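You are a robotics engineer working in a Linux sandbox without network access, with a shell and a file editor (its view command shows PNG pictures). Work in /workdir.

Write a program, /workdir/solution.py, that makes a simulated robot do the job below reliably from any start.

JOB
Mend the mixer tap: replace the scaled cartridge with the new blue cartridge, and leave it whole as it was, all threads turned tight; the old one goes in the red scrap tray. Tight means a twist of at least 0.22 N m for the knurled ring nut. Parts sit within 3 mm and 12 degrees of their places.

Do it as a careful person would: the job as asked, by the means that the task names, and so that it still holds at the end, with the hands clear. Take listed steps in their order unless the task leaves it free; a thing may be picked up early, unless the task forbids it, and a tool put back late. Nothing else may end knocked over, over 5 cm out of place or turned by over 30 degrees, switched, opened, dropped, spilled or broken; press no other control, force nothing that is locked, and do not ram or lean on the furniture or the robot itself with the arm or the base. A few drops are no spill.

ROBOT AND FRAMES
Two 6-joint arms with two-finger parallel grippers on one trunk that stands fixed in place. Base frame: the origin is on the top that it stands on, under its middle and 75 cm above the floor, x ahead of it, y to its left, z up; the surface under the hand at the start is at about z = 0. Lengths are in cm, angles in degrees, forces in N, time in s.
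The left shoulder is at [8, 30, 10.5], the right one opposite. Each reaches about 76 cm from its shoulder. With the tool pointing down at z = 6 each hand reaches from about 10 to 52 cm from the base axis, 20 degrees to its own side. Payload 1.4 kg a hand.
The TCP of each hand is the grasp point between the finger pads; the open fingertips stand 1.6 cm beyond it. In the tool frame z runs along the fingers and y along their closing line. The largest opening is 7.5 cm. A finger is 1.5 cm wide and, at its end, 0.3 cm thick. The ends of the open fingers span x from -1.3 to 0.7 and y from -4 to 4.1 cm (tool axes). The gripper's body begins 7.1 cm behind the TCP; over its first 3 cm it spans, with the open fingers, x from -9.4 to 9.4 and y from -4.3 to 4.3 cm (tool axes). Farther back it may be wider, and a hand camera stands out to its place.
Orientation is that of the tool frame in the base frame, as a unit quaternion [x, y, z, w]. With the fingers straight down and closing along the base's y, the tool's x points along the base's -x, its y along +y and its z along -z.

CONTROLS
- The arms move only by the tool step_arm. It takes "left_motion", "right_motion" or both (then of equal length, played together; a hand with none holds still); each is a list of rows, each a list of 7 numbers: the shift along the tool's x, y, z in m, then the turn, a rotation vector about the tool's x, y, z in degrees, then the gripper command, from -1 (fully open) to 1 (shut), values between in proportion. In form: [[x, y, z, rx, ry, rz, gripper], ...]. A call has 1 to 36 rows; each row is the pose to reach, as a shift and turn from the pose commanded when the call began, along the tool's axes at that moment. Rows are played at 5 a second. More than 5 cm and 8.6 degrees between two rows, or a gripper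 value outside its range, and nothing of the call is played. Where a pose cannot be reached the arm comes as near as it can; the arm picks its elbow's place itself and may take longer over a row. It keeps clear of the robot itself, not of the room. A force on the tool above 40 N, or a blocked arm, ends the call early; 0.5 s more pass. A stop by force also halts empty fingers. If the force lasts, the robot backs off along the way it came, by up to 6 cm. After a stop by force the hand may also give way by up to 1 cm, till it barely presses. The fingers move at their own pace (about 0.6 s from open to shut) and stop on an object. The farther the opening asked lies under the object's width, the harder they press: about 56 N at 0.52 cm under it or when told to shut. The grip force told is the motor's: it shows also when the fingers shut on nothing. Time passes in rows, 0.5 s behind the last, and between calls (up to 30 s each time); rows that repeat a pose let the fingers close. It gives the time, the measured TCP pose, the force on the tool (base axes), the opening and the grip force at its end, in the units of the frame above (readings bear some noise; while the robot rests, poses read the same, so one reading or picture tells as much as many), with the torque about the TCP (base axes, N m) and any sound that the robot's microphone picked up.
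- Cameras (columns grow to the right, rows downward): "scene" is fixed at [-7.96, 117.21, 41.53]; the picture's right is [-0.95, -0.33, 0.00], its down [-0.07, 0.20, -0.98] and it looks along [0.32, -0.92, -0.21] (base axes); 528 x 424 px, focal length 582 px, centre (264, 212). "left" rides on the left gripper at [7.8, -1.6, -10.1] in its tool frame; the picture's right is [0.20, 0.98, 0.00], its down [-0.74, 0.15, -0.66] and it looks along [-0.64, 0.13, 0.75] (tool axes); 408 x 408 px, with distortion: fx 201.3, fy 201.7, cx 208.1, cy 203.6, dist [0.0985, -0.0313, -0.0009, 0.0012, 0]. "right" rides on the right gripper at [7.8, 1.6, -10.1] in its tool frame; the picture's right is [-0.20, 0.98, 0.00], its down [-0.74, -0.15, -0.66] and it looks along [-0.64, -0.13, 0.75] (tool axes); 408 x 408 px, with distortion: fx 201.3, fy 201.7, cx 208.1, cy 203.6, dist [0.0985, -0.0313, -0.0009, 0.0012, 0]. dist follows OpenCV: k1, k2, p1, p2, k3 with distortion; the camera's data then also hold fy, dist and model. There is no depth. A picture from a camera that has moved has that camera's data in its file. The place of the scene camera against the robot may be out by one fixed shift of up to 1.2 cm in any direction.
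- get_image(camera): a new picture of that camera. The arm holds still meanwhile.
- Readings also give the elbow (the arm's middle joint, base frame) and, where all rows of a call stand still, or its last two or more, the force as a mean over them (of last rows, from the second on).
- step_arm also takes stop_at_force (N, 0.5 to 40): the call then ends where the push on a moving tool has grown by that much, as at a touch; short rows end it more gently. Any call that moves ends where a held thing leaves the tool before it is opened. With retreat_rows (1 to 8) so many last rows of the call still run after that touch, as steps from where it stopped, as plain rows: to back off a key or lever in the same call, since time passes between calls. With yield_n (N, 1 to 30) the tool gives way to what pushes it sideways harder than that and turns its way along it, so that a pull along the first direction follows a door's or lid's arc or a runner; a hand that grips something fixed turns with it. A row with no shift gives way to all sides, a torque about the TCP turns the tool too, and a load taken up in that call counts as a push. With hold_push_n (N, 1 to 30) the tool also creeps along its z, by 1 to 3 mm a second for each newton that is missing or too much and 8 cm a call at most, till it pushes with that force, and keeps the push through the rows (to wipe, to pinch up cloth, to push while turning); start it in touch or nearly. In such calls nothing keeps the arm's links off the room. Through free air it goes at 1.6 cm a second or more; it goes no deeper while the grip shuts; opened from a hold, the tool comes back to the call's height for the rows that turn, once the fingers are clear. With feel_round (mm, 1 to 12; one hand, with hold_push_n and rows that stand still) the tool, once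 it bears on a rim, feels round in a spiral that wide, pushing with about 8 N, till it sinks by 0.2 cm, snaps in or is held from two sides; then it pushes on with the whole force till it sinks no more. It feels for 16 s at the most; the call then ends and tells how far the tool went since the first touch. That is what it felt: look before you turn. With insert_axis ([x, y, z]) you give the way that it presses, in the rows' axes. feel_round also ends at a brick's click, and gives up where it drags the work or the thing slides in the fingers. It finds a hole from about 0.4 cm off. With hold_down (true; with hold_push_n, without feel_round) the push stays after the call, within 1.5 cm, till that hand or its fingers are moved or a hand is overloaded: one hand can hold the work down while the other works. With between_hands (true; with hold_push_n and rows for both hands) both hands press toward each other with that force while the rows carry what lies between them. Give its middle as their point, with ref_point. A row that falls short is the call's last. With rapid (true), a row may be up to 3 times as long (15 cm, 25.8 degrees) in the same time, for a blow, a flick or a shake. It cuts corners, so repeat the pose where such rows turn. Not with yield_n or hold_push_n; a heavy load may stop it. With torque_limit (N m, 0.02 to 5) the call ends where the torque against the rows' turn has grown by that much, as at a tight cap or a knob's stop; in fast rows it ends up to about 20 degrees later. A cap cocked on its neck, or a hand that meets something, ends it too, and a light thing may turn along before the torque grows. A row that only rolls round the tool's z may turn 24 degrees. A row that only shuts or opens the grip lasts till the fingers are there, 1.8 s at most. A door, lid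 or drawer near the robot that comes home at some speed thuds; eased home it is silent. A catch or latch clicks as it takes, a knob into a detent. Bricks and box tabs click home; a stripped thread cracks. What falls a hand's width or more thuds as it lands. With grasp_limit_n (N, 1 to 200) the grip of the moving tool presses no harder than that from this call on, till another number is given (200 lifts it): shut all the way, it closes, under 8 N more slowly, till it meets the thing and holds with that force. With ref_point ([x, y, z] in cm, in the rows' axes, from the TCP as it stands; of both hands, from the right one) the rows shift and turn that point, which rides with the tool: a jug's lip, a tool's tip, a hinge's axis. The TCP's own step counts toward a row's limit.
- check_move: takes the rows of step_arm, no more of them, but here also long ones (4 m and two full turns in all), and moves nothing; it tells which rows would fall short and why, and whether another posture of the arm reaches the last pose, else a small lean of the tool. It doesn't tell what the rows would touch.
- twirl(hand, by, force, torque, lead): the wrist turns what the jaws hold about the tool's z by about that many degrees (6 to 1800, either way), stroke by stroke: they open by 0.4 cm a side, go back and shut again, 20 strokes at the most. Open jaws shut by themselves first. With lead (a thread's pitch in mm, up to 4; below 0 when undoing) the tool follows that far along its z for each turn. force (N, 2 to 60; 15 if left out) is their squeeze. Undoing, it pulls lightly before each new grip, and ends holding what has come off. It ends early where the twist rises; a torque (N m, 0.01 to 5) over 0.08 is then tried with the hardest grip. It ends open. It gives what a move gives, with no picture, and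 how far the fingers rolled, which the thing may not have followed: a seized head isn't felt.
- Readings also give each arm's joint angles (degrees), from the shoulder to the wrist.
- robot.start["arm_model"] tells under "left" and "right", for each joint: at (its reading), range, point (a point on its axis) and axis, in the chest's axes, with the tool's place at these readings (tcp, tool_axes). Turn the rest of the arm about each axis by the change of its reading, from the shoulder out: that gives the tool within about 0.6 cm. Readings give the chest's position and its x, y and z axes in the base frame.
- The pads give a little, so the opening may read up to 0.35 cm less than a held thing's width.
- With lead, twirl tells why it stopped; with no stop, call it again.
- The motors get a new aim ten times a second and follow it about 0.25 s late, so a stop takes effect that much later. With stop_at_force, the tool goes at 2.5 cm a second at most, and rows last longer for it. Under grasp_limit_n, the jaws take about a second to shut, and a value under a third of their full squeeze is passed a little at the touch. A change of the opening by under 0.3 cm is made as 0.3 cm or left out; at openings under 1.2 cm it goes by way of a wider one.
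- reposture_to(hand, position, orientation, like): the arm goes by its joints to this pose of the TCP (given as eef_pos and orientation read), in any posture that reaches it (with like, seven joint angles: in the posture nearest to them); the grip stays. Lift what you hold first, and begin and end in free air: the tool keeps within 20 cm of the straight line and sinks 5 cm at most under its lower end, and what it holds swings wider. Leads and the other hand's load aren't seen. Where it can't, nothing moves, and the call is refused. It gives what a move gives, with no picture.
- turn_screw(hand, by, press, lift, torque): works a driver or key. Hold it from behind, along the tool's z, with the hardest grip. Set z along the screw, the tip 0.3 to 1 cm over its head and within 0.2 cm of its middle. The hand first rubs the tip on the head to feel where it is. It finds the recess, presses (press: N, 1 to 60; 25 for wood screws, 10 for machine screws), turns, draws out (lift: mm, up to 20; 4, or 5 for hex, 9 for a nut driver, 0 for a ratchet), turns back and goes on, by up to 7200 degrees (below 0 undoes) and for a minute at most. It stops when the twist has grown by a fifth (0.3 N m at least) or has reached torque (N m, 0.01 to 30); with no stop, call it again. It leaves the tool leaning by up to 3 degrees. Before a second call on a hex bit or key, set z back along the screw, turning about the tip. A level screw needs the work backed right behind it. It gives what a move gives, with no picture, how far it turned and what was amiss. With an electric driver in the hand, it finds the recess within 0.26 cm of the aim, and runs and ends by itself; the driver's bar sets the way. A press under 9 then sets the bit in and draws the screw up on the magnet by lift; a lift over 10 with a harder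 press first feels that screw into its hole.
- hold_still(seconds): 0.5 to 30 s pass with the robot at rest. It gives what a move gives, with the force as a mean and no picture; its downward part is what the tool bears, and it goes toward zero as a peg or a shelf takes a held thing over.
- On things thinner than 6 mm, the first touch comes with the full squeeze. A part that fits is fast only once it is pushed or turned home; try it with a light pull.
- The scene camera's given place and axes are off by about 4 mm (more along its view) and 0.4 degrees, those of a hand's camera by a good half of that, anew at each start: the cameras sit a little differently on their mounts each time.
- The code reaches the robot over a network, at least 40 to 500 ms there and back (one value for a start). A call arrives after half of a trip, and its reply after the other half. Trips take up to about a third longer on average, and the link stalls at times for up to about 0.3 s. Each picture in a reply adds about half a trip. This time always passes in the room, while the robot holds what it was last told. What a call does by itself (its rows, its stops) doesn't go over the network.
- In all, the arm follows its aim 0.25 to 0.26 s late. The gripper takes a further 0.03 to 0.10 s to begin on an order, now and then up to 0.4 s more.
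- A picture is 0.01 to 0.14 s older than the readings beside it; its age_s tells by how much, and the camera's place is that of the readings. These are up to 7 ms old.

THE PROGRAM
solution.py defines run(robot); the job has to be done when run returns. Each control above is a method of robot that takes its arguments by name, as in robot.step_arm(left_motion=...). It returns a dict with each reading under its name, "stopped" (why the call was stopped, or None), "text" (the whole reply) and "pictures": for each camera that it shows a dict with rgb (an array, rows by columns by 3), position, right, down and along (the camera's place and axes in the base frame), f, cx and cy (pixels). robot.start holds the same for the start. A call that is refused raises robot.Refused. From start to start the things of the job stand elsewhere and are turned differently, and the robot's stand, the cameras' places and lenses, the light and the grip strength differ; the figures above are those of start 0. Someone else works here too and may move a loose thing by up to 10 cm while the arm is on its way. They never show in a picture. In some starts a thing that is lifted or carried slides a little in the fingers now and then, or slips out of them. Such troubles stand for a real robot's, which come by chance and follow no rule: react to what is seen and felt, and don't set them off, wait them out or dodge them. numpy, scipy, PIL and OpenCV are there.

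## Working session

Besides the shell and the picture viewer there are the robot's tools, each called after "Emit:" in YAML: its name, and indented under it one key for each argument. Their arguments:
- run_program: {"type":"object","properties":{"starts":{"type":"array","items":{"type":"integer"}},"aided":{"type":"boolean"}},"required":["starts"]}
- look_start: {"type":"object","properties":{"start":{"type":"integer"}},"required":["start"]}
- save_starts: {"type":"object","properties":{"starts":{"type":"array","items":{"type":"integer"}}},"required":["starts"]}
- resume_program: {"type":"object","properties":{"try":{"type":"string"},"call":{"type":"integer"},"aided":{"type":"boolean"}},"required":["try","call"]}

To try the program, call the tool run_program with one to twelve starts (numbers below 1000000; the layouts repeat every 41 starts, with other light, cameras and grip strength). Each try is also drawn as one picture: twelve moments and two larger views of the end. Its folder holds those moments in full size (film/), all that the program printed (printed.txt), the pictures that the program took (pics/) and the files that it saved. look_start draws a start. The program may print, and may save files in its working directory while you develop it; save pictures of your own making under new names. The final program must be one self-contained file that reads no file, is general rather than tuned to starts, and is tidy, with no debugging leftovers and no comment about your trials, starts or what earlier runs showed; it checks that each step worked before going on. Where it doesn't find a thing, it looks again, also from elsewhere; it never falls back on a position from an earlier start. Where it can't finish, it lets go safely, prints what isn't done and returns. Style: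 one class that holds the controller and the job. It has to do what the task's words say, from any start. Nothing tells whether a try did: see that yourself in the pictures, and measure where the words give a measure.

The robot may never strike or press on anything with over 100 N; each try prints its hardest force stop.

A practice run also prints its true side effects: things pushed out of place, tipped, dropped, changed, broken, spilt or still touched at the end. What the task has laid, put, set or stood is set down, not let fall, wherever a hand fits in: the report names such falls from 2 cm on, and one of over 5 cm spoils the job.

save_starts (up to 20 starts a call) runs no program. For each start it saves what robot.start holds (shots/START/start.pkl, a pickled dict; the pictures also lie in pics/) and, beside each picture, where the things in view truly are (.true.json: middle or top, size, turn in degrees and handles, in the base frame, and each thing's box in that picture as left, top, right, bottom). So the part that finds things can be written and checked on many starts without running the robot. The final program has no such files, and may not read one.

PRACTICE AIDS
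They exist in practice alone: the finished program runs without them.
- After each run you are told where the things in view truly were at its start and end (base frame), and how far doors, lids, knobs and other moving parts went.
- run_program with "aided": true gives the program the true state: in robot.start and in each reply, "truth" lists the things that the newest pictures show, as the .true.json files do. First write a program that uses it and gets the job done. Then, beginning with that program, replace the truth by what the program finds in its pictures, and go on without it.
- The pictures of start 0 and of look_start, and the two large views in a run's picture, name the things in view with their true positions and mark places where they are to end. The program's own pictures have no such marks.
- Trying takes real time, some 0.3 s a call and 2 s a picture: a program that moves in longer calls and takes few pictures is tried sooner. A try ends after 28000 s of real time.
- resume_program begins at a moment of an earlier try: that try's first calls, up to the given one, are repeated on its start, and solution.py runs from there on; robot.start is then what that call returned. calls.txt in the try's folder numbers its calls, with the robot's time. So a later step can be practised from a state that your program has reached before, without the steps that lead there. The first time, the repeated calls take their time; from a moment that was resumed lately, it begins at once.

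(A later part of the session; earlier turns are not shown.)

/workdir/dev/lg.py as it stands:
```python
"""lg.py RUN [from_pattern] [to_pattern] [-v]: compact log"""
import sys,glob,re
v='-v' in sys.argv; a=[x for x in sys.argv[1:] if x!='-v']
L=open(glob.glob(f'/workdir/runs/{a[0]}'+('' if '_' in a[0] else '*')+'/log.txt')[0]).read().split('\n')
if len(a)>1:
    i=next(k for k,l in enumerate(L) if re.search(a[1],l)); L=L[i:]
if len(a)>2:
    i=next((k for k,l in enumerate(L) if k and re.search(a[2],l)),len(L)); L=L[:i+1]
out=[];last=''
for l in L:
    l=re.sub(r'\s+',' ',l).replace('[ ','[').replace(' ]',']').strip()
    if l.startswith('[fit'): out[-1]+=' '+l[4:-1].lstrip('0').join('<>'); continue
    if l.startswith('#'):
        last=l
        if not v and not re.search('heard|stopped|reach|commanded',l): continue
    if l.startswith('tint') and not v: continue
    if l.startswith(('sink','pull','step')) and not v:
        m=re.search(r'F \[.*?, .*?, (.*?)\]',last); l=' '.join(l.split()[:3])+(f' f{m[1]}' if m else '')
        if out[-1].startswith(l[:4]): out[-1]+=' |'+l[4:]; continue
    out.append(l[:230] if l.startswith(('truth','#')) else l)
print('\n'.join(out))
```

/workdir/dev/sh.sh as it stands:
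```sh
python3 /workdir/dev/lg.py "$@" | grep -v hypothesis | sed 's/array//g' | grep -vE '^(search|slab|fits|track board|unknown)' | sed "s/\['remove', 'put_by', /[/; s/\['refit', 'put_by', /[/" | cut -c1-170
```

```bash
cd /workdir && for a in "59 dome" "84 nut" "83 lever"; do set -- $a; dev/sh.sh 025_start$1 "DROP $2" | grep -E "^(truth|TROUBLE|clearest|examined)" | cut -c1-100 | tail -n +12 | head -34; echo; done; python3 dev/lg.py 025_start84 'clearest 7.39' 'truth' -v | cut -c1-150
```

```text
truth dome.cove [24.7, 26.2, 4.6] y64 t178
truth dome.cove [24.7, 26.0, 2.2] y63 t180
truth dome.cove [25.1, 25.3, 6.1] y21 t92
truth dome.cove [24.9, 25.0, 3.5] y20 t91
TROUBLE a place is out of reach ['find_part', 'likely_places', 'view', 'travel', 'leaned']
TROUBLE a place is out of reach ['back_off', 'glide', 'line', 'leaned']
TROUBLE a place is out of reach ['back_off', 'glide', 'line', 'leaned']
TROUBLE a place is out of reach ['back_off', 'glide', 'line', 'leaned']
TROUBLE a place is out of reach ['back_off', 'glide', 'line', 'leaned']

truth ring.nut [5.8, 50.6, 3.3] y-42 t179
truth ring.nut [5.8, 50.5, 0.7] y-41 t180
truth ring.nut [5.5, 50.6, 4.1] y0 t93
truth ring.nut [5.3, 50.9, 2.0] y28 t91
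truth ring.nut [5.1, 50.5, 2.0] y46 t90
examined nut [5.31 50.88 2.3] tilt 91.27 yaw -37.09 score 76.15 <179>
clearest 7.39 [5.57 50.63 0.29] -44.09 [2.02 -0.05 4.46 0. 0. 150.]
truth ring.nut [2.8, 52.8, 0.7] y-35 t180
examined nut [2.99 53.14 1.09] tilt 176.60 yaw 18.18 score 158.20 <184>
clearest 0.34 [2.97 53.14 0.4] 179.99 [-0.03 0.1 1.85 0. 0. -75.]
truth ring.nut [2.7, 53.1, 2.1] y-37 t177
clearest 15.26 [5.99 51.01 0.27] 135.00 [0.51 0. 1.9 0. 36. 0.]
truth ring.nut [5.6, 50.6, 3.2] y-7 t177
truth ring.nut [10.3, 55.2, 0.7] y-15 t180
examined nut [10.58 55.64 0.98] tilt 177.67 yaw -31.13 score 172.41 <195>
TROUBLE the nut has moved ['turn_up', 'grasp', 'come_to', 'sight']
examined nut [10.56 55.7 0.94] tilt 177.57 yaw -12.11 score 178.87 <200>
clearest 0.37 [10.54 55.7 0.25] 180.00 [0.03 0.1 1.85 -0. -0. -105.]
truth ring.nut [10.3, 55.6, 2.3] y-16 t178
clearest 15.37 [5.99 51.01 0.27] 135.00 [0.51 0. 1.9 0. 36. 0.]
truth ring.nut [5.8, 50.5, 3.3] y44 t179
truth ring.nut [5.5, 50.2, 4.1] y45 t93
truth ring.nut [5.6, 50.7, 2.0] y45 t92
truth ring.nut [3.3, 52.1, 0.7] y61 t180
examined nut [3.55 52.39 1.08] tilt 177.35 yaw 20.58 score 163.82 <212>
clearest 0.40 [3.54 52.38 0.39] 180.00 [-0.03 0.1 1.85 0. 0. -75.]
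truth ring.nut [3.3, 52.6, 2.1] y62 t177
clearest 15.26 [5.99 51.01 0.27] 135.00 [0.51 0. 1.9 0. 36. 0.]
truth ring.nut [5.6, 50.9, 3.3] y92 t177
truth ring.nut [5.8, 50.6, 0.7] y93 t180
truth ring.nut [5.6, 50.4, 4.2] y49 t93
truth ring.nut [5.4, 50.7, 2.0] y48 t91
truth ring.nut [3.4, 52.2, 0.7] y98 t180
examined nut [3.57 52.59 1.04] tilt 176.96 yaw 9.93 score 162.41 <224>

truth mixer.leve [24.0, 47.7, 5.3] y104 t177
truth mixer.leve [24.2, 47.5, 2.3] y104 t180
truth mixer.leve [24.8, 48.5, 5.1] y94 t91
truth mixer.leve [24.3, 48.7, 3.1] y25 t90
truth mixer.leve [24.2, 48.5, 2.6] y-166 t90
TROUBLE the lever was not found ['find_part']
TROUBLE the lever was not found ['find_part']

clearest 7.39 [5.57 50.63 0.29] -44.09 [2.02 -0.05 4.46 0. 0. 150.]
#743 t1830.5 n27 l [6.98 49.19 7.25] err [-0.03 -0.11 0.19] [-0.5 -0.2 -0.2] F [-1.0, 0.7, 1.7] T [-0.01, -0.01, 0.0] w 0.00 37.20
#744 t1832.2 n5 l [6.98 49.19 4.75] err [-0.07 0.01 0.03] [-0.3 -0.2 -0.1] F [-0.2, 1.0, 3.5] T [0.01, 0.06, -0.02] w 0.00 37.20
#745 t1838.4 n28 l [3.16 52.89 4.44] err [0.06 -0.18 -0.05] [-0.2 -0.2 0.4] F [1.6, -4.1, -0.3] T [-0.03, -0.04, 0.02] w 0.00 37.40
#746 t1840.4 n7 l [3.16 52.89 7.94] err [0.1 0.08 -0.22] [0.1 -0.2 0.3] F [0.4, 0.5, -2.3] T [0.06, -0.01, 0.04] w 0.00 36.80
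#747 t1843.7 n13 l [4.98 48.36 19.] err [0.09 0.2 -0.03] [0. 0.1 0.5] F [0.0, 2.5, 3.0] T [0.02, 0.05, 0.05] w 7.51 0.00
truth ring.nut [2.8, 52.8, 0.7] y-35 t180
```

```bash
cd /workdir && python3 dev/lg.py 025_start57 'y-52 t90' | sed 's/array//g' | cut -c1-170 | head -12;  python3 dev/lg.py 025_start83 'y-166 t90' | sed 's/array//g' | cut -c1-170 | head -14
```

```text
truth mixer.leve [30.5, 27.6, 2.6] y-52 t90
search lever [33.43 25.04 3.77] [(([21.72, -2.81, 0.33]), 20), (([29.45, 28.03, 2.85]), 16)] <61>
search lever [30.87 27.81 0.] [(([21.72, -2.81, 0.33]), 20), (([29.45, 28.03, 2.85]), 16), (([51.29, 2.18, 1.5]), 13), (([47.59, 6.48, 1.91]), 11)] <62>
search lever [44.82 26.59 0.] [(([21.72, -2.81, 0.33]), 20), (([29.45, 28.03, 2.85]), 16), (([51.29, 2.18, 1.5]), 13), (([47.59, 6.48, 1.91]), 11)] <63>
search lever [25.12 13.92 0.] [(([21.72, -2.81, 0.33]), 20), (([52.09, 2.69, 1.62]), 18), (([29.45, 28.03, 2.85]), 16), (([51.29, 2.18, 1.5]), 13)] <64>
search lever [19.97 29.99 0.] [(([21.72, -2.81, 0.33]), 20), (([52.09, 2.69, 1.62]), 18), (([29.45, 28.03, 2.85]), 16), (([51.29, 2.18, 1.5]), 13)] <65>
search lever [37.92 7.62 0.] [(([21.72, -2.81, 0.33]), 20), (([52.09, 2.69, 1.62]), 18), (([29.45, 28.03, 2.85]), 16), (([51.04, 16.11, 1.86]), 14)] <66>
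search lever [27.62 42.49 0.] [(([21.72, -2.81, 0.33]), 20), (([30.14, 27.9 , 3.1]), 19), (([52.09, 2.69, 1.62]), 18), (([19.91, 64.59, 1.92]), 17)] <67>
search lever [12.97 17.87 0.] [(([21.72, -2.81, 0.33]), 20), (([30.14, 27.9 , 3.1]), 19), (([52.09, 2.69, 1.62]), 18), (([19.91, 64.59, 1.92]), 17)] <68>
search lever [41.32 46.47 0.] [(([21.72, -2.81, 0.33]), 20), (([30.14, 27.9 , 3.1]), 19), (([52.09, 2.69, 1.62]), 18), (([28.7 , 69.04, 1.91]), 17)] <69>
search lever [14.52 6.5 0.] [(([21.72, -2.81, 0.33]), 20), (([30.14, 27.9 , 3.1]), 19), (([52.09, 2.69, 1.62]), 18), (([28.7 , 69.04, 1.91]), 17)] <70>
search lever [12.97 42.11 0.] [(([21.72, -2.81, 0.33]), 20), (([30.14, 27.9 , 3.1]), 19), (([13.45, 64.31, 1.9]), 19), (([52.09, 2.69, 1.62]), 18)] <71>
truth mixer.leve [24.2, 48.5, 2.6] y-166 t90
search lever [26.03 48.02 4.59] [(([22.44, 48.72, 3.29]), 25), (([22.44, 48.73, 3.27]), 24), (([34.22, 12.42, 1.05]), 20)] <38> <39> <40> <41>
hypothesis [22.72 48.17 4.39] tilt 89.35 yaw -72.93 ['s0.65 e15', 's0.63 e10', 's0.50 e6'] 21.04 2
hypothesis [23.3 48.56 3.25] tilt 23.67 yaw -78.39 ['s0.64 e18', 's0.28 e-12', 's0.32 e-10'] -13.81 1
hypothesis [22.76 48.11 4.07] tilt 92.14 yaw -88.24 ['s0.72 e17', 's0.60 e10', 's0.50 e7'] 31.95 2
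hypothesis [22.6 48.33 3.66] tilt 8.21 yaw -76.26 ['s0.59 e12', 's0.50 e9', 's0.37 e-3'] 9.17 2
hypothesis [22.73 48.13 3.84] tilt 89.33 yaw -82.86 ['s0.68 e16', 's0.64 e10', 's0.49 e4'] 28.76 2
hypothesis [22.55 49.34 3.55] tilt 177.65 yaw -30.18 ['s0.47 e10', 's0.49 e1', 's0.30 e-16'] -7.06 0
hypothesis [22.53 49.32 3.59] tilt 176.91 yaw -58.66 ['s0.49 e9', 's0.47 e2', 's0.30 e-17'] -9.61 0
hypothesis [22.58 48.28 3.88] tilt 3.30 yaw -77.03 ['s0.55 e10', 's0.54 e10', 's0.34 e-6'] 10.49 2
hypothesis [22.42 48.47 3.84] tilt 89.83 yaw -84.15 ['s0.40 e0', 's0.36 e-2', 's0.31 e-3'] -5.14 0
hypothesis [22.56 48.35 3.84] tilt 4.16 yaw -75.33 ['s0.59 e12', 's0.59 e13', 's0.28 e-11'] 9.89 2
hypothesis [22.03 50.38 3.33] tilt 86.59 yaw 119.99 ['s0.51 e-2', 's0.52 e-2', 's0.15 e-39'] -46.96 0
hypothesis [22.22 49.17 2.47] tilt 154.99 yaw -159.77 ['s0.40 e-2', 's0.58 e19', 's0.18 e-25'] -18.00 0
```

```bash
cd /workdir && wc -l src/*.py && cat src/job.py | sed -n 1,420p
```

```text
  407 src/geo.py
 1249 src/job.py
 1656 total


def part(radius, height, seat, entry, rim, guided, width, hold, squeeze, past=0.0, push=0.0, press=None, keyed=False, snaps=False):
    """What the job knows of a part.

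    seat: its height on the tap; entry: the height it must clear; rim: how far above its seat the close fit begins;
    guided: how far above its seat it must stay upright;
    width, hold, squeeze: its width at the grip, the grip's height on it and the grip's force in N;
    past: how near its seat it is once past every rim; push: the force in N that it is put on with;
    press: the opening of the fingers for pressing it home from above.
    """
    return SimpleNamespace(**locals())


PARTS = {
    'old cartridge': part(1.25, 6.82, 6.7, 9.7, 3.0, 3.3, 1.6, 5.15, 200),
    'new cartridge': part(1.25, 6.82, 6.7, 9.7, 3.0, 3.8, 1.6, 5.15, 200, 0.2, 12, 0.0, keyed=True),
    'nut': part(2.0, 1.38, 8.77, 13.55, 2.3, 2.3, 3.9, 1.85, 200, 0.85, 7),
    'dome': part(2.3, 2.25, 8.55, 13.55, 1.65, 2.0, 4.5, 1.85, 35, 0.7, 15, 2.4, snaps=True),
    'collar': part(1.33, 0.9, 10.78, 13.55, 1.3, 1.5, 2.55, 1.88, 15, 0.3, 7, 2.0),
    'lever': part(1.9, 2.38, 12.0, 13.55, 1.55, 2.3, 3.7, 1.85, 200, 0.6, 20, 1.0, keyed=True, snaps=True),
}
JOINTS = [0, 1, 3, 4, 5, 6]
CLEAR = 18.0
FINGERTIP = 1.56
TOUCH = 7.0
PITCH = 0.15
WAIST = frame(UP * 10)
BOARD_TOP, TRAY_FLOOR = 1.1, 0.4
LEAN, QUARTER = 36.0, 88.0
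LEAFLET, WALL = 46.5, -44.0


def pinch(height, azimuth, lean=0.0):
    """The tool's pose with the middle of its pads at about this height over the origin."""
    return upright(UP * (height + abs(lean) / 200), azimuth) @ frame(axes=turn([0, -lean, 0]) @ DOWN) @ frame([0.1, 0, -1])


def grip_on(name, azimuth, lean=0.0):
    """The tool's pose in a part's frame when it grips that part."""
    return pinch(PARTS[name].hold - 1, azimuth, lean)


def attitude(pose):
    return ('standing', 'lying', 'inverted')[round(tilt_of(pose) / 90)]


def shape_of(name, pose):
    """The stack of shapes that a part shows when it rests on something in this pose."""
    special = f'{attitude(pose)} {name}'
    return {special if special in SHAPES else name: 0.0}


def rests_of(name):
    """The poses in which a part can rest on level ground, over the place where it is gripped."""
    spec = PARTS[name]
    rests = [np.eye(4)] + [frame([-side * (spec.hold - 0.8), 0, spec.radius], turn([0, 90 * side, 0]) @ turn(UP * 7 * side))
                           for side in ((1, -1) if name == 'lever' else (1,))]
    return rests + [frame(UP * spec.height, turn([0, 180, 0]))] * (f'inverted {name}' in SHAPES)


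def middle_of(name, pose):
    return carry(pose, [0, -2.8 * (name == 'lever'), PARTS[name].height / 2])


def slant_of(name, pose):
    """By how much a pose is tilted from the nearest way that the part can rest on level ground."""
    return min(np.degrees(np.arccos(np.clip(rest[2, :3] @ pose[2, :3], -1, 1))) if name == 'lever'
               else abs(tilt_of(pose) - tilt_of(rest)) for rest in rests_of(name))


def tilts(*angles):
    """No tilt, and tilts by these angles all the way round."""
    return [np.eye(4)] + [frame(axes=turn(turn(UP * way) @ [angle, 0, 0])) for angle in angles for way in range(0, 360, 45)]


def footing(name, pose):
    """The frame on the ground under the place where a part is gripped, and the part's rest in that frame.

    For a fallen part, the frame's x is the direction that has to be turned upward.
    """
    spec, tilt, across = PARTS[name], tilt_of(pose), np.cross(UP, pose[:3, 2])
    gripped = carry(pose, UP * (spec.hold - 0.8))
    pose = frame(gripped, turn(across / (norm(across) + 1e-9) * (90 * round(tilt / 90) - tilt))) @ frame(-gripped) @ pose
    ground = {'standing': levelled(pose), 'lying': upright(gripped - UP * spec.radius, bearing_of(pose[:3, 2])),
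              'inverted': upright(carry(pose, UP * spec.height), bearing_of(pose[:3, 0]))}[attitude(pose)]
    return ground, inv(ground) @ pose


def pad_height(name, rest):
    """How high above the ground a part is gripped that rests this way."""
    spec = PARTS[name]
    return {'standing': spec.hold - 1, 'lying': 1.05, 'inverted': min(spec.height - 0.53, 1.6)}[attitude(rest)]


def turning_grips(name, rest):
    """The tool's poses in a fallen part's footing, before and after the quarter turn that rights it."""
    spec, before = PARTS[name], pinch(pad_height(name, rest), 0, -LEAN)
    low, high = (spec.radius, spec.hold - 0.8) if 'cartridge' in name else (pad_height(name, rest), spec.radius)
    return [before, frame(UP * high, turn([0, -QUARTER, 0])) @ frame(-UP * low) @ before]


def match_part(name, pic, stack, guess, *options):
    """Fits a part to a picture. The lever may have swivelled, so it is tried at several turns."""
    fits = [match(pic, stack, raised(guess, 0, yaw), *options) for yaw in (0, -7, 7, -14, 14, -21, 21)[:7 if name == 'lever' else 1]]
    return max(fits, key=lambda each: each.support + 0.08 * (each is fits[0]))


def by_key(name, pic, pose):
    """The pose of a part; that of the new cartridge is turned to where the picture shows its key."""
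    yaw = key_turn(pic, pose) if name == 'new cartridge' and attitude(pose) == 'standing' else None
    return raised(pose, 0, yaw) if yaw and abs(yaw) > 4 else pose


def crowding(points, tool, opening):
    """A cost for how many of the points lie in or close to the hand."""
    local = carry(inv(tool), points[np.abs(points[:, :2] - tool[:2, 3]).max(1) < 18])
    camera = (local[:, 2] < -6.5) & (local[:, 0] > 0) & (local[:, 0] < 11) & (np.abs(local[:, 1]) < 4.5)
    return 25 * np.sqrt((in_gripper(local, opening, 0.3) | camera).sum()) + 2 * np.sqrt(in_gripper(local, opening, 1.0).sum())


def azimuth_of(tool):
    return yaw_of(tool[:3, :3] @ DOWN)


def above(pose, height):
    return frame(UP * height) @ pose


def at_height(pose, height):
    return frame([*pose[:2, 3], height], pose[:3, :3])


def levelled(pose, height=0.0):
    """The pose stood upright, and raised by height."""
    return upright(pose[:3, 3] + UP * height, yaw_of(pose))


class TapRepair:
    """The controller of the two arms, and the job. A step that fails raises RuntimeError."""

    def __init__(self, robot):
        self.robot, self.reading = robot, robot.start
        self.troubles = RuntimeError, LookupError, np.linalg.LinAlgError, robot.Refused
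        self.fitted = {'tap': 0.0}
        self.fitted.update((name, PARTS[name].seat) for name in ('old cartridge', 'nut', 'dome', 'collar', 'lever'))
        self.loose, self.astray, self.tried_grips = {}, set(), []
        self.heard, self.twists = set(), [0.1] * 3
        self.holding = self.held = self.first_held = self.held_rest = self.held_width = None
        self.arms = {hand: self.prepare_arm(hand) for hand in ('right', 'left')}

    # Readings and pictures

    def prepare_arm(self, hand):
        given, chest = self.robot.start['arm_model'][hand], np.array(self.robot.start['chest position'])
        axis = np.array(given['axis'])[JOINTS]
        model = SimpleNamespace(
            at=np.array(given['at'])[JOINTS], range=np.array(given['range'])[JOINTS],
            axis=axis / np.linalg.norm(axis, axis=1)[:, None], point=np.array(given['point'])[JOINTS] + chest,
            tool=frame(given['tcp'] + chest, Rotation.from_matrix(np.transpose(given['tool_axes'])).as_matrix()))
        arm = self.arm = SimpleNamespace(hand=hand, model=model, base=model.point[0] * [1, 1, 0], offset=np.zeros(6),
                                         bias=np.zeros(6), grip=-1.0, table=0.0, drag=0.0, pictures=[], places={},
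                                         mount_support=0.0, in_step=True, calibrated=False)
        arm.command = self.joints()
        first = self.robot.start['pictures'][hand]
        arm.mount = arm.given_mount = inv(forward(model, arm.command)[0]) @ self.camera_pose(first)
        self.fit_mount(self.picture(first))
        return arm

    def read(self, key):
        return np.array(self.reading[f'{self.arm.hand}_{key}'], float)

    def joints(self):
        return solve(self.arm.model, frame(self.read('eef_pos'), Rotation.from_quat(self.read('orientation')).as_matrix()))

    def pose_at(self, joints):
        """Where the tool truly is when the joints read these angles."""
        return forward(self.arm.model, joints + self.arm.offset)[0]

    def tool(self):
        return self.pose_at(self.joints())

    @staticmethod
    def camera_pose(data):
        axes = np.transpose([data['right'], data['down'], data['along']])
        return frame(data['position'], Rotation.from_matrix(axes).as_matrix())

    def picture(self, data=None):
        arm = self.arm
        data = data or self.robot.get_image(camera=arm.hand)['pictures'][arm.hand]
        pic = SimpleNamespace(rgb=np.float32(data['rgb']), focal=np.array([data['f'], data.get('fy', data['f'])]),
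                              centre=np.array([data['cx'], data['cy']]), dist=data.get('dist', np.zeros(5)),
                              opening=float(self.read('grip_width')),
                              joints=solve(arm.model, self.camera_pose(data) @ inv(arm.given_mount)))
        pic.edges = edge_maps(pic.rgb)
        arm.pictures = arm.pictures[-7:] + [pic]
        return self.placed(pic)

    def placed(self, pic):
        pic.tool = self.pose_at(pic.joints)
        pic.pose = pic.tool @ self.arm.mount
        return pic

    def fit_mount(self, pic):
        """Corrects the camera's place on the hand by the outline of the open fingers."""
        arm = self.arm
        fit = match(pic, {'fingers': 0.0}, pic.tool, [0.3] * 6, arm.mount, reaches=(12, 8, 5, 3, 2, 1.5))
        if fit.support > max(arm.mount_support + 0.1, 0.5):
            arm.mount, arm.mount_support = inv(fit.pose) @ pic.pose, fit.support
        note('mount', arm.hand, arm.mount[:3, 3], fit.support)  #DBG
        self.placed(pic)

    # Motion

    def joints_for(self, pose, margin=2.0):
        """The readings at which the tool truly has this pose, or None if it is out of reach."""
        model = self.arm.model
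        joints = solve(model, pose)
        if joints is not None:
            joints = joints - self.arm.offset
            if (joints > model.range[:, 0] + margin).all() and (joints < model.range[:, 1] - margin).all():
                return joints
        return None

    def leaned(self, pose):
        """The readings for this pose, with the tool leaning outward as little as its reach demands."""
        across = np.cross(pose[:3, 3] - self.arm.base, UP)
        for lean in np.r_[0:10, 10:62:2]:
            joints = self.joints_for(frame(pose[:3, 3], turn(across / norm(across) * lean) @ pose[:3, :3]))
            if joints is not None:
                return joints
        raise RuntimeError('a place is out of reach')

    def line(self, start, end):
        step = step_of(inv(start) @ end)
        count = int(max(norm(step[:3]) / 1.5, norm(step[3:]) / 20)) + 1
        return [self.leaned(start @ nudge(step * k / count)) for k in range(1, count + 1)]

    def play(self, path, pace=3.0, swing=8.0, **options):
        """Moves through a list of joint readings, by at most pace and swing in a row. Tells what stopped it."""
        arm, rows = self.arm, []
        last = arm.command
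        for joints in path:
            joints = np.clip(joints + arm.bias, arm.model.range[:, 0] + 0.4, arm.model.range[:, 1] - 0.4)
            count = 1
            while True:
                between = np.linspace(last, joints, count + 1)
                poses = [forward(arm.model, each)[0] for each in between]
                steps = [step_of(inv(a) @ b) for a, b in zip(poses, poses[1:])]
                excess = max(max(norm(step[:3]) / pace, norm(step[3:]) / swing) for step in steps)
                if excess <= 1:
                    break
                count = int(np.ceil(count * excess))
            rows += zip(between[1:], poses[1:])
            last = joints
        rows.append(rows[-1])
        while rows:
            origin = inv(forward(arm.model, arm.command)[0])
            steps = [step_of(origin @ pose) for _, pose in rows[:36]]
            steps = steps[:next((k for k, step in enumerate(steps) if norm(step[3:]) > 171), 36)]
            motion = [[*map(float, step[:3] / 100), *map(float, step[3:]), arm.grip] for step in steps]
            self.reading = self.robot.step_arm(**{f'{arm.hand}_motion': motion}, **options)
            arm.command, rows = rows[len(steps) - 1][0], rows[len(steps):]
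            text, stopped = self.reading['text'], self.reading['stopped']
            trace(self, len(steps))  #DBG
            self.heard.update(sound for sound in ('snap', 'pop') if sound in text)
            if stopped or 'out of reach' in text or 'commanded pose is now' in text:
                arm.command, arm.bias, arm.in_step, rows = self.joints(), np.zeros(6), False, []
            if self.holding and self.read('grip_width') < max(self.held_width - 0.8, 0.4):
                self.lose_hold()
        return stopped

    def aimed(self):
        """The pose that the tool is meant to have."""
        return self.pose_at(self.arm.command - self.arm.bias)

    def glide(self, goal, **options):
        """Moves the tool in a straight line."""
        return self.play(self.line(self.aimed(), goal), **options)

    def get_in_step(self):
        """After a stop, makes the robot's commanded pose and the program's agree again. Needs free air."""
        arm = self.arm
        joints = self.joints()
        with suppress(self.robot.Refused):
            self.reading = self.robot.reposture_to(hand=arm.hand, position=self.read('eef_pos').tolist(),
                                                   orientation=self.read('orientation').tolist(),
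                                                   like=self.read('joint angles').tolist())
            arm.command, arm.bias, arm.in_step = joints, np.zeros(6), True

    def at_arms_length(self, pose):
        """The pose, moved out from the arm's base as far as is needed to raise the hand there."""
        outward = (pose[:3, 3] - self.arm.base) * [1, 1, 0]
        return frame(outward * max(14 / norm(outward) - 1, 0)) @ pose

    def overhead(self, pose):
        return self.at_arms_length(at_height(pose, max(pose[2, 3], CLEAR)))

    def travel(self, goal, opening=None):
        """Moves the tool by way of a height that clears everything on the table."""
        if not self.arm.in_step:
            self.glide(self.overhead(self.tool()))
            self.get_in_step()
        here = self.tool()
        self.arm.bias = np.zeros(6)
        if opening is not None:
            self.arm.grip = max(-1.0, 1 - 2 * opening / 7.5)
        start, end = self.overhead(here), self.overhead(goal)
        rise, top = self.line(here, start), self.leaned(end)
        count = int(np.abs(top - rise[-1]).max() / 20) + 1
        over = [self.pose_at(joints) for joints in np.linspace(rise[-1], top, count + 1)[1:-1]]
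        over = [self.leaned(self.overhead(pose)) for pose in over]
        if self.play(rise + rise[-1:] + over + [top, top] + self.line(end, goal)):
            raise RuntimeError('the arm was stopped on its way')

    def trim(self, goal, gain=0.7):
        """Shifts the commands against the joints' friction, by how far the tool rests from goal."""
        self.arm.bias = np.clip(self.arm.bias + gain * (self.leaned(goal) - self.joints()), -2.0, 2.0)

    def settle(self, goal, within=0.08):
        if self.glide(goal, pace=1.0):
            raise RuntimeError('the hand met something on its way')
        for _ in range(4):
            error = step_of(inv(self.pose_at(self.leaned(goal))) @ self.tool())
            if norm(error[:3]) < within and norm(error[3:]) < 0.7:
                break
            self.trim(goal)
            self.play([self.leaned(goal)])

    def stay(self, rows=3, **options):
        self.play([self.arm.command - self.arm.bias] * rows, **options)

    def view(self, point, height=25.0, back=7.0, azimuth=0.0):
        """Takes a picture of a spot on the table from above."""
        outward = point - self.arm.base
        distance = norm(outward[:2])
        back = np.clip(back, distance - 32, distance - 17) if height > 22 else back
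        pose = self.at_arms_length(upright([*point[:2], height], bearing_of(outward) + azimuth) @ frame([-back, 0, 0], DOWN))
        pose[:2, 3] = min(pose[0, 3], LEAFLET - 5), max(pose[1, 3], WALL + 13)
        self.travel(pose, opening=None if self.holding else 7.5)
        return self.picture()

    def rest(self):
        """Takes the hand up and to its own side."""
        self.travel(upright(self.arm.base + UP * 24, 25 * (self.arm.hand == 'left')) @ frame([18, 0, 0], DOWN), opening=7.5)

    # Finding things

    def in_hand(self, pic):
        return [(self.holding, pic.tool @ self.held)] if self.holding else []

    def on_tap(self):
        tap = self.arm.places.get('plate')
        return [] if tap is None else [(name, raised(tap, height)) for name, height in self.fitted.items()]

    def stack_of(self, slab):
        return self.fitted if slab == 'plate' else {slab: 0.0}

    def fit_flat(self, slab, pic, rough):
        """Fits the plate, the board or the tray from a rough pose, and then what stands on it, each way round."""
        doubt = (2, 2, 0.3, 0.6, 0.6, 6) if self.arm.calibrated else (2, 2, 2, 4, 4, 6)

        def best_fit(stack, guesses, centre, reaches):
            return max((match(pic, stack, guess, doubt, centre, self.in_hand(pic), reaches=reaches) for guess in guesses),
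                       key=lambda each: each.score)

        fit = best_fit({slab: 0.0}, [raised(rough, 0, yaw) @ tilt for yaw in (0, 90) for tilt in tilts(1.25 * doubt[3])],
                       np.eye(4), (14, 9, 6, 3, 2, 1.5))
        if slab == 'plate':
            fit = best_fit(self.fitted, [raised(fit.pose, 0, yaw) @ tilt @ frame([0, 1.5, 0])
                                         for yaw in (0, 90, 180, 270) for tilt in tilts(0.75 * doubt[3])], WAIST, (5, 3, 1.5))
            fit = best_fit(self.fitted, [fit.pose], WAIST, (3, 2, 1.5, 1.5))
        note('fits', fit.support, fit.score, fit.pose[:3, 3], yaw_of(fit.pose), tilt_of(fit.pose))  #DBG
        show(pic, self.stack_of(slab), fit, self.in_hand(pic))  #DBG
        return fit

    def find_flat(self, slab):
        """Searches the table for the tap's plate, the board or the tray. Gives the picture and the fit."""
        arm = self.arm
        hints = sorted((find_slab(self.placed(pic), slab) for pic in arm.pictures), key=lambda hint: -hint[1])
        spots = [pose[:3, 3] for pose, score in hints[:1] if score > 0.28]
        spots += [arm.places[slab][:3, 3]] if slab in arm.places else []
        spots += [carry(upright(arm.base, -np.sign(arm.base[1]) * bearing), [reach, 0, 0])
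                  for reach in (32, 45) for bearing in (40, 5, 65) + (-25,) * (arm.hand == 'left')]
        for spot in spots:
            for _ in range(2):
                pic = self.view(spot)
                rough, score = find_slab(pic, slab, self.in_hand(pic))
                note('slab', slab, rough[:2, 3], yaw_of(rough), score)  #DBG
                if score < 0.28 or norm(rough[:2, 3] - spot[:2]) < 6:
                    break
                spot = rough[:3, 3]
            if score > 0.35:
                fit = self.fit_flat(slab, pic, above(rough, arm.table))
                if fit.support > 0.52:
                    arm.places[slab] = fit.pose
                    return pic, fit
        raise RuntimeError(f'the {slab} was not found')

    def calibrate(self):
        """Finds the tap and, from several views of it, how far the joints' readings are off."""
        arm = self.arm
        arm.offset, arm.table = np.zeros(6), 0.0
        pic, fit = self.find_flat('plate')
        guess = np.r_[np.zeros(6), fit.pose[:2, 3], 0, yaw_of(fit.pose)]
        spread = np.array([1.5, 1.5, 1.5, 4, 4, 4, 10, 10, 0.4, 20])
        views, state = [], guess

        def misfit(values):
            tap = inv(upright(values[6:9], values[9]) @ WAIST)
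            errors = [weight @ step_of(tap @ forward(arm.model, joints + values[:6])[0] @ seen @ WAIST)
                      for joints, seen, weight in views]
            return np.concatenate(errors + [(values - guess) / spread])

        for stance in ((21, 4, -50), (19, 3, -100), (19, 3, 0), (19, 3, 100), (20, 4, 50), (18, -1, 0), None):
            if fit.support > 0.5:
                noise = np.linalg.inv(fit.information) + np.diag([0.04] * 3 + [0.1] * 3) ** 2
                views.append((pic.joints, inv(pic.tool) @ fit.pose, np.linalg.cholesky(np.linalg.inv(noise)).T))
                state = least_squares(misfit, state, loss='cauchy', f_scale=3).x
                arm.offset, arm.table, arm.places['plate'] = state[:6], state[8], upright(state[6:9], state[9])
```

```bash
cd /workdir && cat dev/build.py dev/wrap.py dev/x4.py dev/ed.py; cat dev/sh.sh
```

```text
"""build.py final | build.py dev [last] | build.py resume RUN INDEX [last] [extra.py]"""
import sys,pickle,base64,zlib,re
src=open('/workdir/src/geo.py').read()+open('/workdir/src/job.py').read()
if sys.argv[1]=='final':
    out=''.join(l for l in src.splitlines(True) if '#DBG' not in l)
else:
    state=None;first=0;calls=0;rest=sys.argv[2:]
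    if sys.argv[1]=='resume':
        first=int(rest[1].split('@')[0])
        if '@' in rest[1]:
            f=open(f'/workdir/runs/{rest[0]}/allstates.pkl','rb')
            while True:
                c,raw=pickle.load(f)
                if c==int(rest[1].split('@')[1]): break
        else: raw=open(f'/workdir/runs/{rest[0]}/state{first:02d}.pkl','rb').read()
        calls=pickle.loads(raw)[1]
        state=base64.b64encode(zlib.compress(raw)).decode(); rest=rest[2:]; print('resume at call',calls)
    last=int(rest[0]) if rest else 99
    out=src+f'\nSTATE={state!r}\nFIRST={first}\nLAST={last}\nCALLS0={calls}\nEXTRA=None\n'+open('/workdir/dev/wrap.py').read()
    if len(rest)>1: out+=open(rest[1]).read()
open('/workdir/solution.py','w').write(out)
compile(out,'solution.py','exec')


# ---- development wrapper ----
import pickle, base64, zlib, traceback, time as _time, os
np.set_printoptions(suppress=True, precision=2, linewidth=220)
_LOG = open('log.txt', 'w')
_S = SimpleNamespace(calls=CALLS0, truth=None, n=0, job=None, drop=None)
def note(*a):
    _LOG.write(' '.join(f'{x:.2f}' if isinstance(x, (float, np.floating)) else str(x) for x in a) + '\n'); _LOG.flush()
def trace(job, rows):
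    r = job.reading; a = job.arm
    extra = [l for l in r['text'].split('\n') if l.strip() and not l.startswith(('left_', 'right_', 'chest', 'time', 'left joints', 'right joints', 'truth'))]
    want = job.pose_at(a.command - a.bias); got = job.tool()
    note(f'    #{_S.calls} t{r["time"]} n{rows} {a.hand[0]}', want[:3, 3], 'err', got[:3, 3] - want[:3, 3], np.round(step_of(got @ inv(want))[3:], 1), 'F', r[a.hand + '_contact_force'], 'T', r[a.hand + '_torque'], 'w', r[a.hand + '_grip_width'], r[a.hand + '_gripper_force'], r['stopped'] or '', extra or '')
def show(pic, stack, fit, others=()):
    _S.n += 1
    p = {k: v for k, v in vars(pic).items() if k != 'edges'}; p['rgb'] = np.uint8(p['rgb'])
    pickle.dump(dict(pic=p, stack=dict(stack), fit=fit and vars(fit), others=list(others), truth=_S.truth, call=_S.calls, holding=_S.job and _S.job.holding), open(f'fit{_S.n:03d}_{(list(stack) or ["sea"])[-1].split()[-1 if "ca" not in (list(stack) or [""])[-1] else -2][:3]}.pkl', 'wb'))
    note(f'      [fit{_S.n:03d}]')
class _Robot:
    def __init__(s, r): s._r = r; s.start = r.start; s.Refused = r.Refused; s._last = None
    def __getattr__(s, k):
        def f(**kw):
            if _S.job is not None: _ALL.write(pickle.dumps((_S.calls, snapshot(_S.job)))); _ALL.flush()
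            if _S.drop is not None and k == 'step_arm' and _S.job.holding and _S.job.holding not in _S.job.fitted:
                key = _S.job.arm.hand + '_motion'; rows = kw[key]
                if _S.drop < len(rows):
                    cut = _S.drop; _S.drop = None
                    rows = rows[:cut] + [r[:6] + [-0.6] for r in (rows[cut:] + rows[-1:] * 2)[:2]]
                    s._r.step_arm(**{key: rows})
                    out = s._r.step_arm(**{key: [[0, 0, 0, 0, 0, 0, 1]] * 5}); _S.calls += 2
                    out['stopped'] = 'DROPPED'; note('DROP', _S.job.holding, out[_S.job.arm.hand + '_eef_pos'])
                    return out
                _S.drop -= len(rows)
            out = getattr(s._r, k)(**kw); _S.calls += 1
            t = out.get('truth')
            if t and k == 'get_image':
                t = t['things'] if isinstance(t, dict) else t
                _S.truth = t
                cur = {x['name']: (tuple(x['centre']), x['yaw'], x['tilt']) for x in t if 'centre' in x}
                s._last = s._last or {}
                ch = {n: v for n, v in cur.items() if s._last.get(n) != v}; s._last.update(cur)
                if ch: note('      truth', '; '.join(f'{n.split()[-2][:5]}.{n.split()[-1][:4]} {list(v[0])} y{v[1]:.0f} t{v[2]}' for n, v in ch.items()))
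            return out
        return f
_ALL = open('allstates.pkl', 'wb')
def snapshot(job):
    st = {k: v for k, v in vars(job).items() if k not in ('robot', 'reading', 'troubles')}
    keep = {h: a.pictures for h, a in job.arms.items()}
    for a in job.arms.values(): a.pictures = []
    raw = pickle.dumps((st, _S.calls, {k: v for k, v in job.reading.items() if k not in ('pictures', 'truth')}))
    for h, a in job.arms.items(): a.pictures = keep[h]
    return raw
def checkpoint(job, index, step, names):
    if index < FIRST: return True
    if index > LAST + 1: return True
    note('=====', index, step.__name__, names, 'call', _S.calls, 'cpu', _time.process_time())
    open(f'state{index:02d}.pkl', 'wb').write(snapshot(job))
    return index > LAST
def run(robot):
    r = _Robot(robot)
    try:
        if STATE:
            job = TapRepair.__new__(TapRepair); st, _, reading = pickle.loads(zlib.decompress(base64.b64decode(STATE)))
            vars(job).update(st); job.robot = r; job.reading = reading
            vars(job).setdefault('tried_grips', []); job.troubles = RuntimeError, LookupError, np.linalg.LinAlgError, robot.Refused
            for a in job.arms.values(): vars(a).setdefault('calibrated', bool(a.offset.any()))
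        else:
            job = TapRepair(r)
        _S.job = job
        EXTRA(job) if EXTRA else job.work()
    except Exception:
        note(traceback.format_exc()); print(traceback.format_exc()[-700:])
    note('END call', _S.calls, 'cpu', _time.process_time())

DROPS = {'off': ('lever', 'collar', 'dome', 'nut', 'old cartridge'), 'on': ('new cartridge', 'nut', 'dome', 'collar', 'lever')}
UPTO = 12
def EXTRA(job):
    rng = np.random.default_rng(int(abs(job.reading['left_eef_pos'][2]) * 1000 + abs(job.reading['right_eef_pos'][0]) * 77700) + 1)
    done = getattr(job, 'done', set()); job.done = done
    T = TapRepair
    draw_off, put_on = T.draw_off, T.put_on
    def d(self, name):
        draw_off(self, name)
        if name in DROPS['off'] and ('off', name) not in done:
            done.add(('off', name)); _S.drop = int(rng.integers(0, 24))
    def p(self, name):
        if name in DROPS['on'] and ('on', name) not in done:
            done.add(('on', name)); _S.drop = int(rng.integers(0, 16))
        return put_on(self, name)
    T.draw_off, T.put_on = d, p
    out = []
    for index, (_, step, *names) in enumerate(job.steps()):
        if index > UPTO: break
        if checkpoint(job, index, step, names): continue
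        for attempt in range(6):
            try:
                if attempt: job.back_off()
                step(*names); out.append(f'{index}:{attempt}'); break
            except (RuntimeError, LookupError, job.robot.Refused) as trouble:
                note('TROUBLE', trouble, [f.name for f in traceback.extract_tb(trouble.__traceback__)][1:])
                if 'was not found' in str(trouble) and attempt > 1: out.append(f'{index}:NOTFOUND'); break
        else: out.append(f'{index}:FAIL')
        if out[-1][-1] not in '0123456':
            job.give_up(); break
    print(out)
def rep(s,a,b):
    assert s.count(a)==1,(s.count(a),a)
    return s.replace(a,b)
def cut(s,a,b,new):
    i=s.index(a); k=s.index(b,i); return s[:i]+new+s[k:]
python3 /workdir/dev/lg.py "$@" | grep -v hypothesis | sed 's/array//g' | grep -vE '^(search|slab|fits|track board|unknown)' | sed "s/\['remove', 'put_by', /[/; s/\['refit', 'put_by', /[/" | cut -c1-170
```

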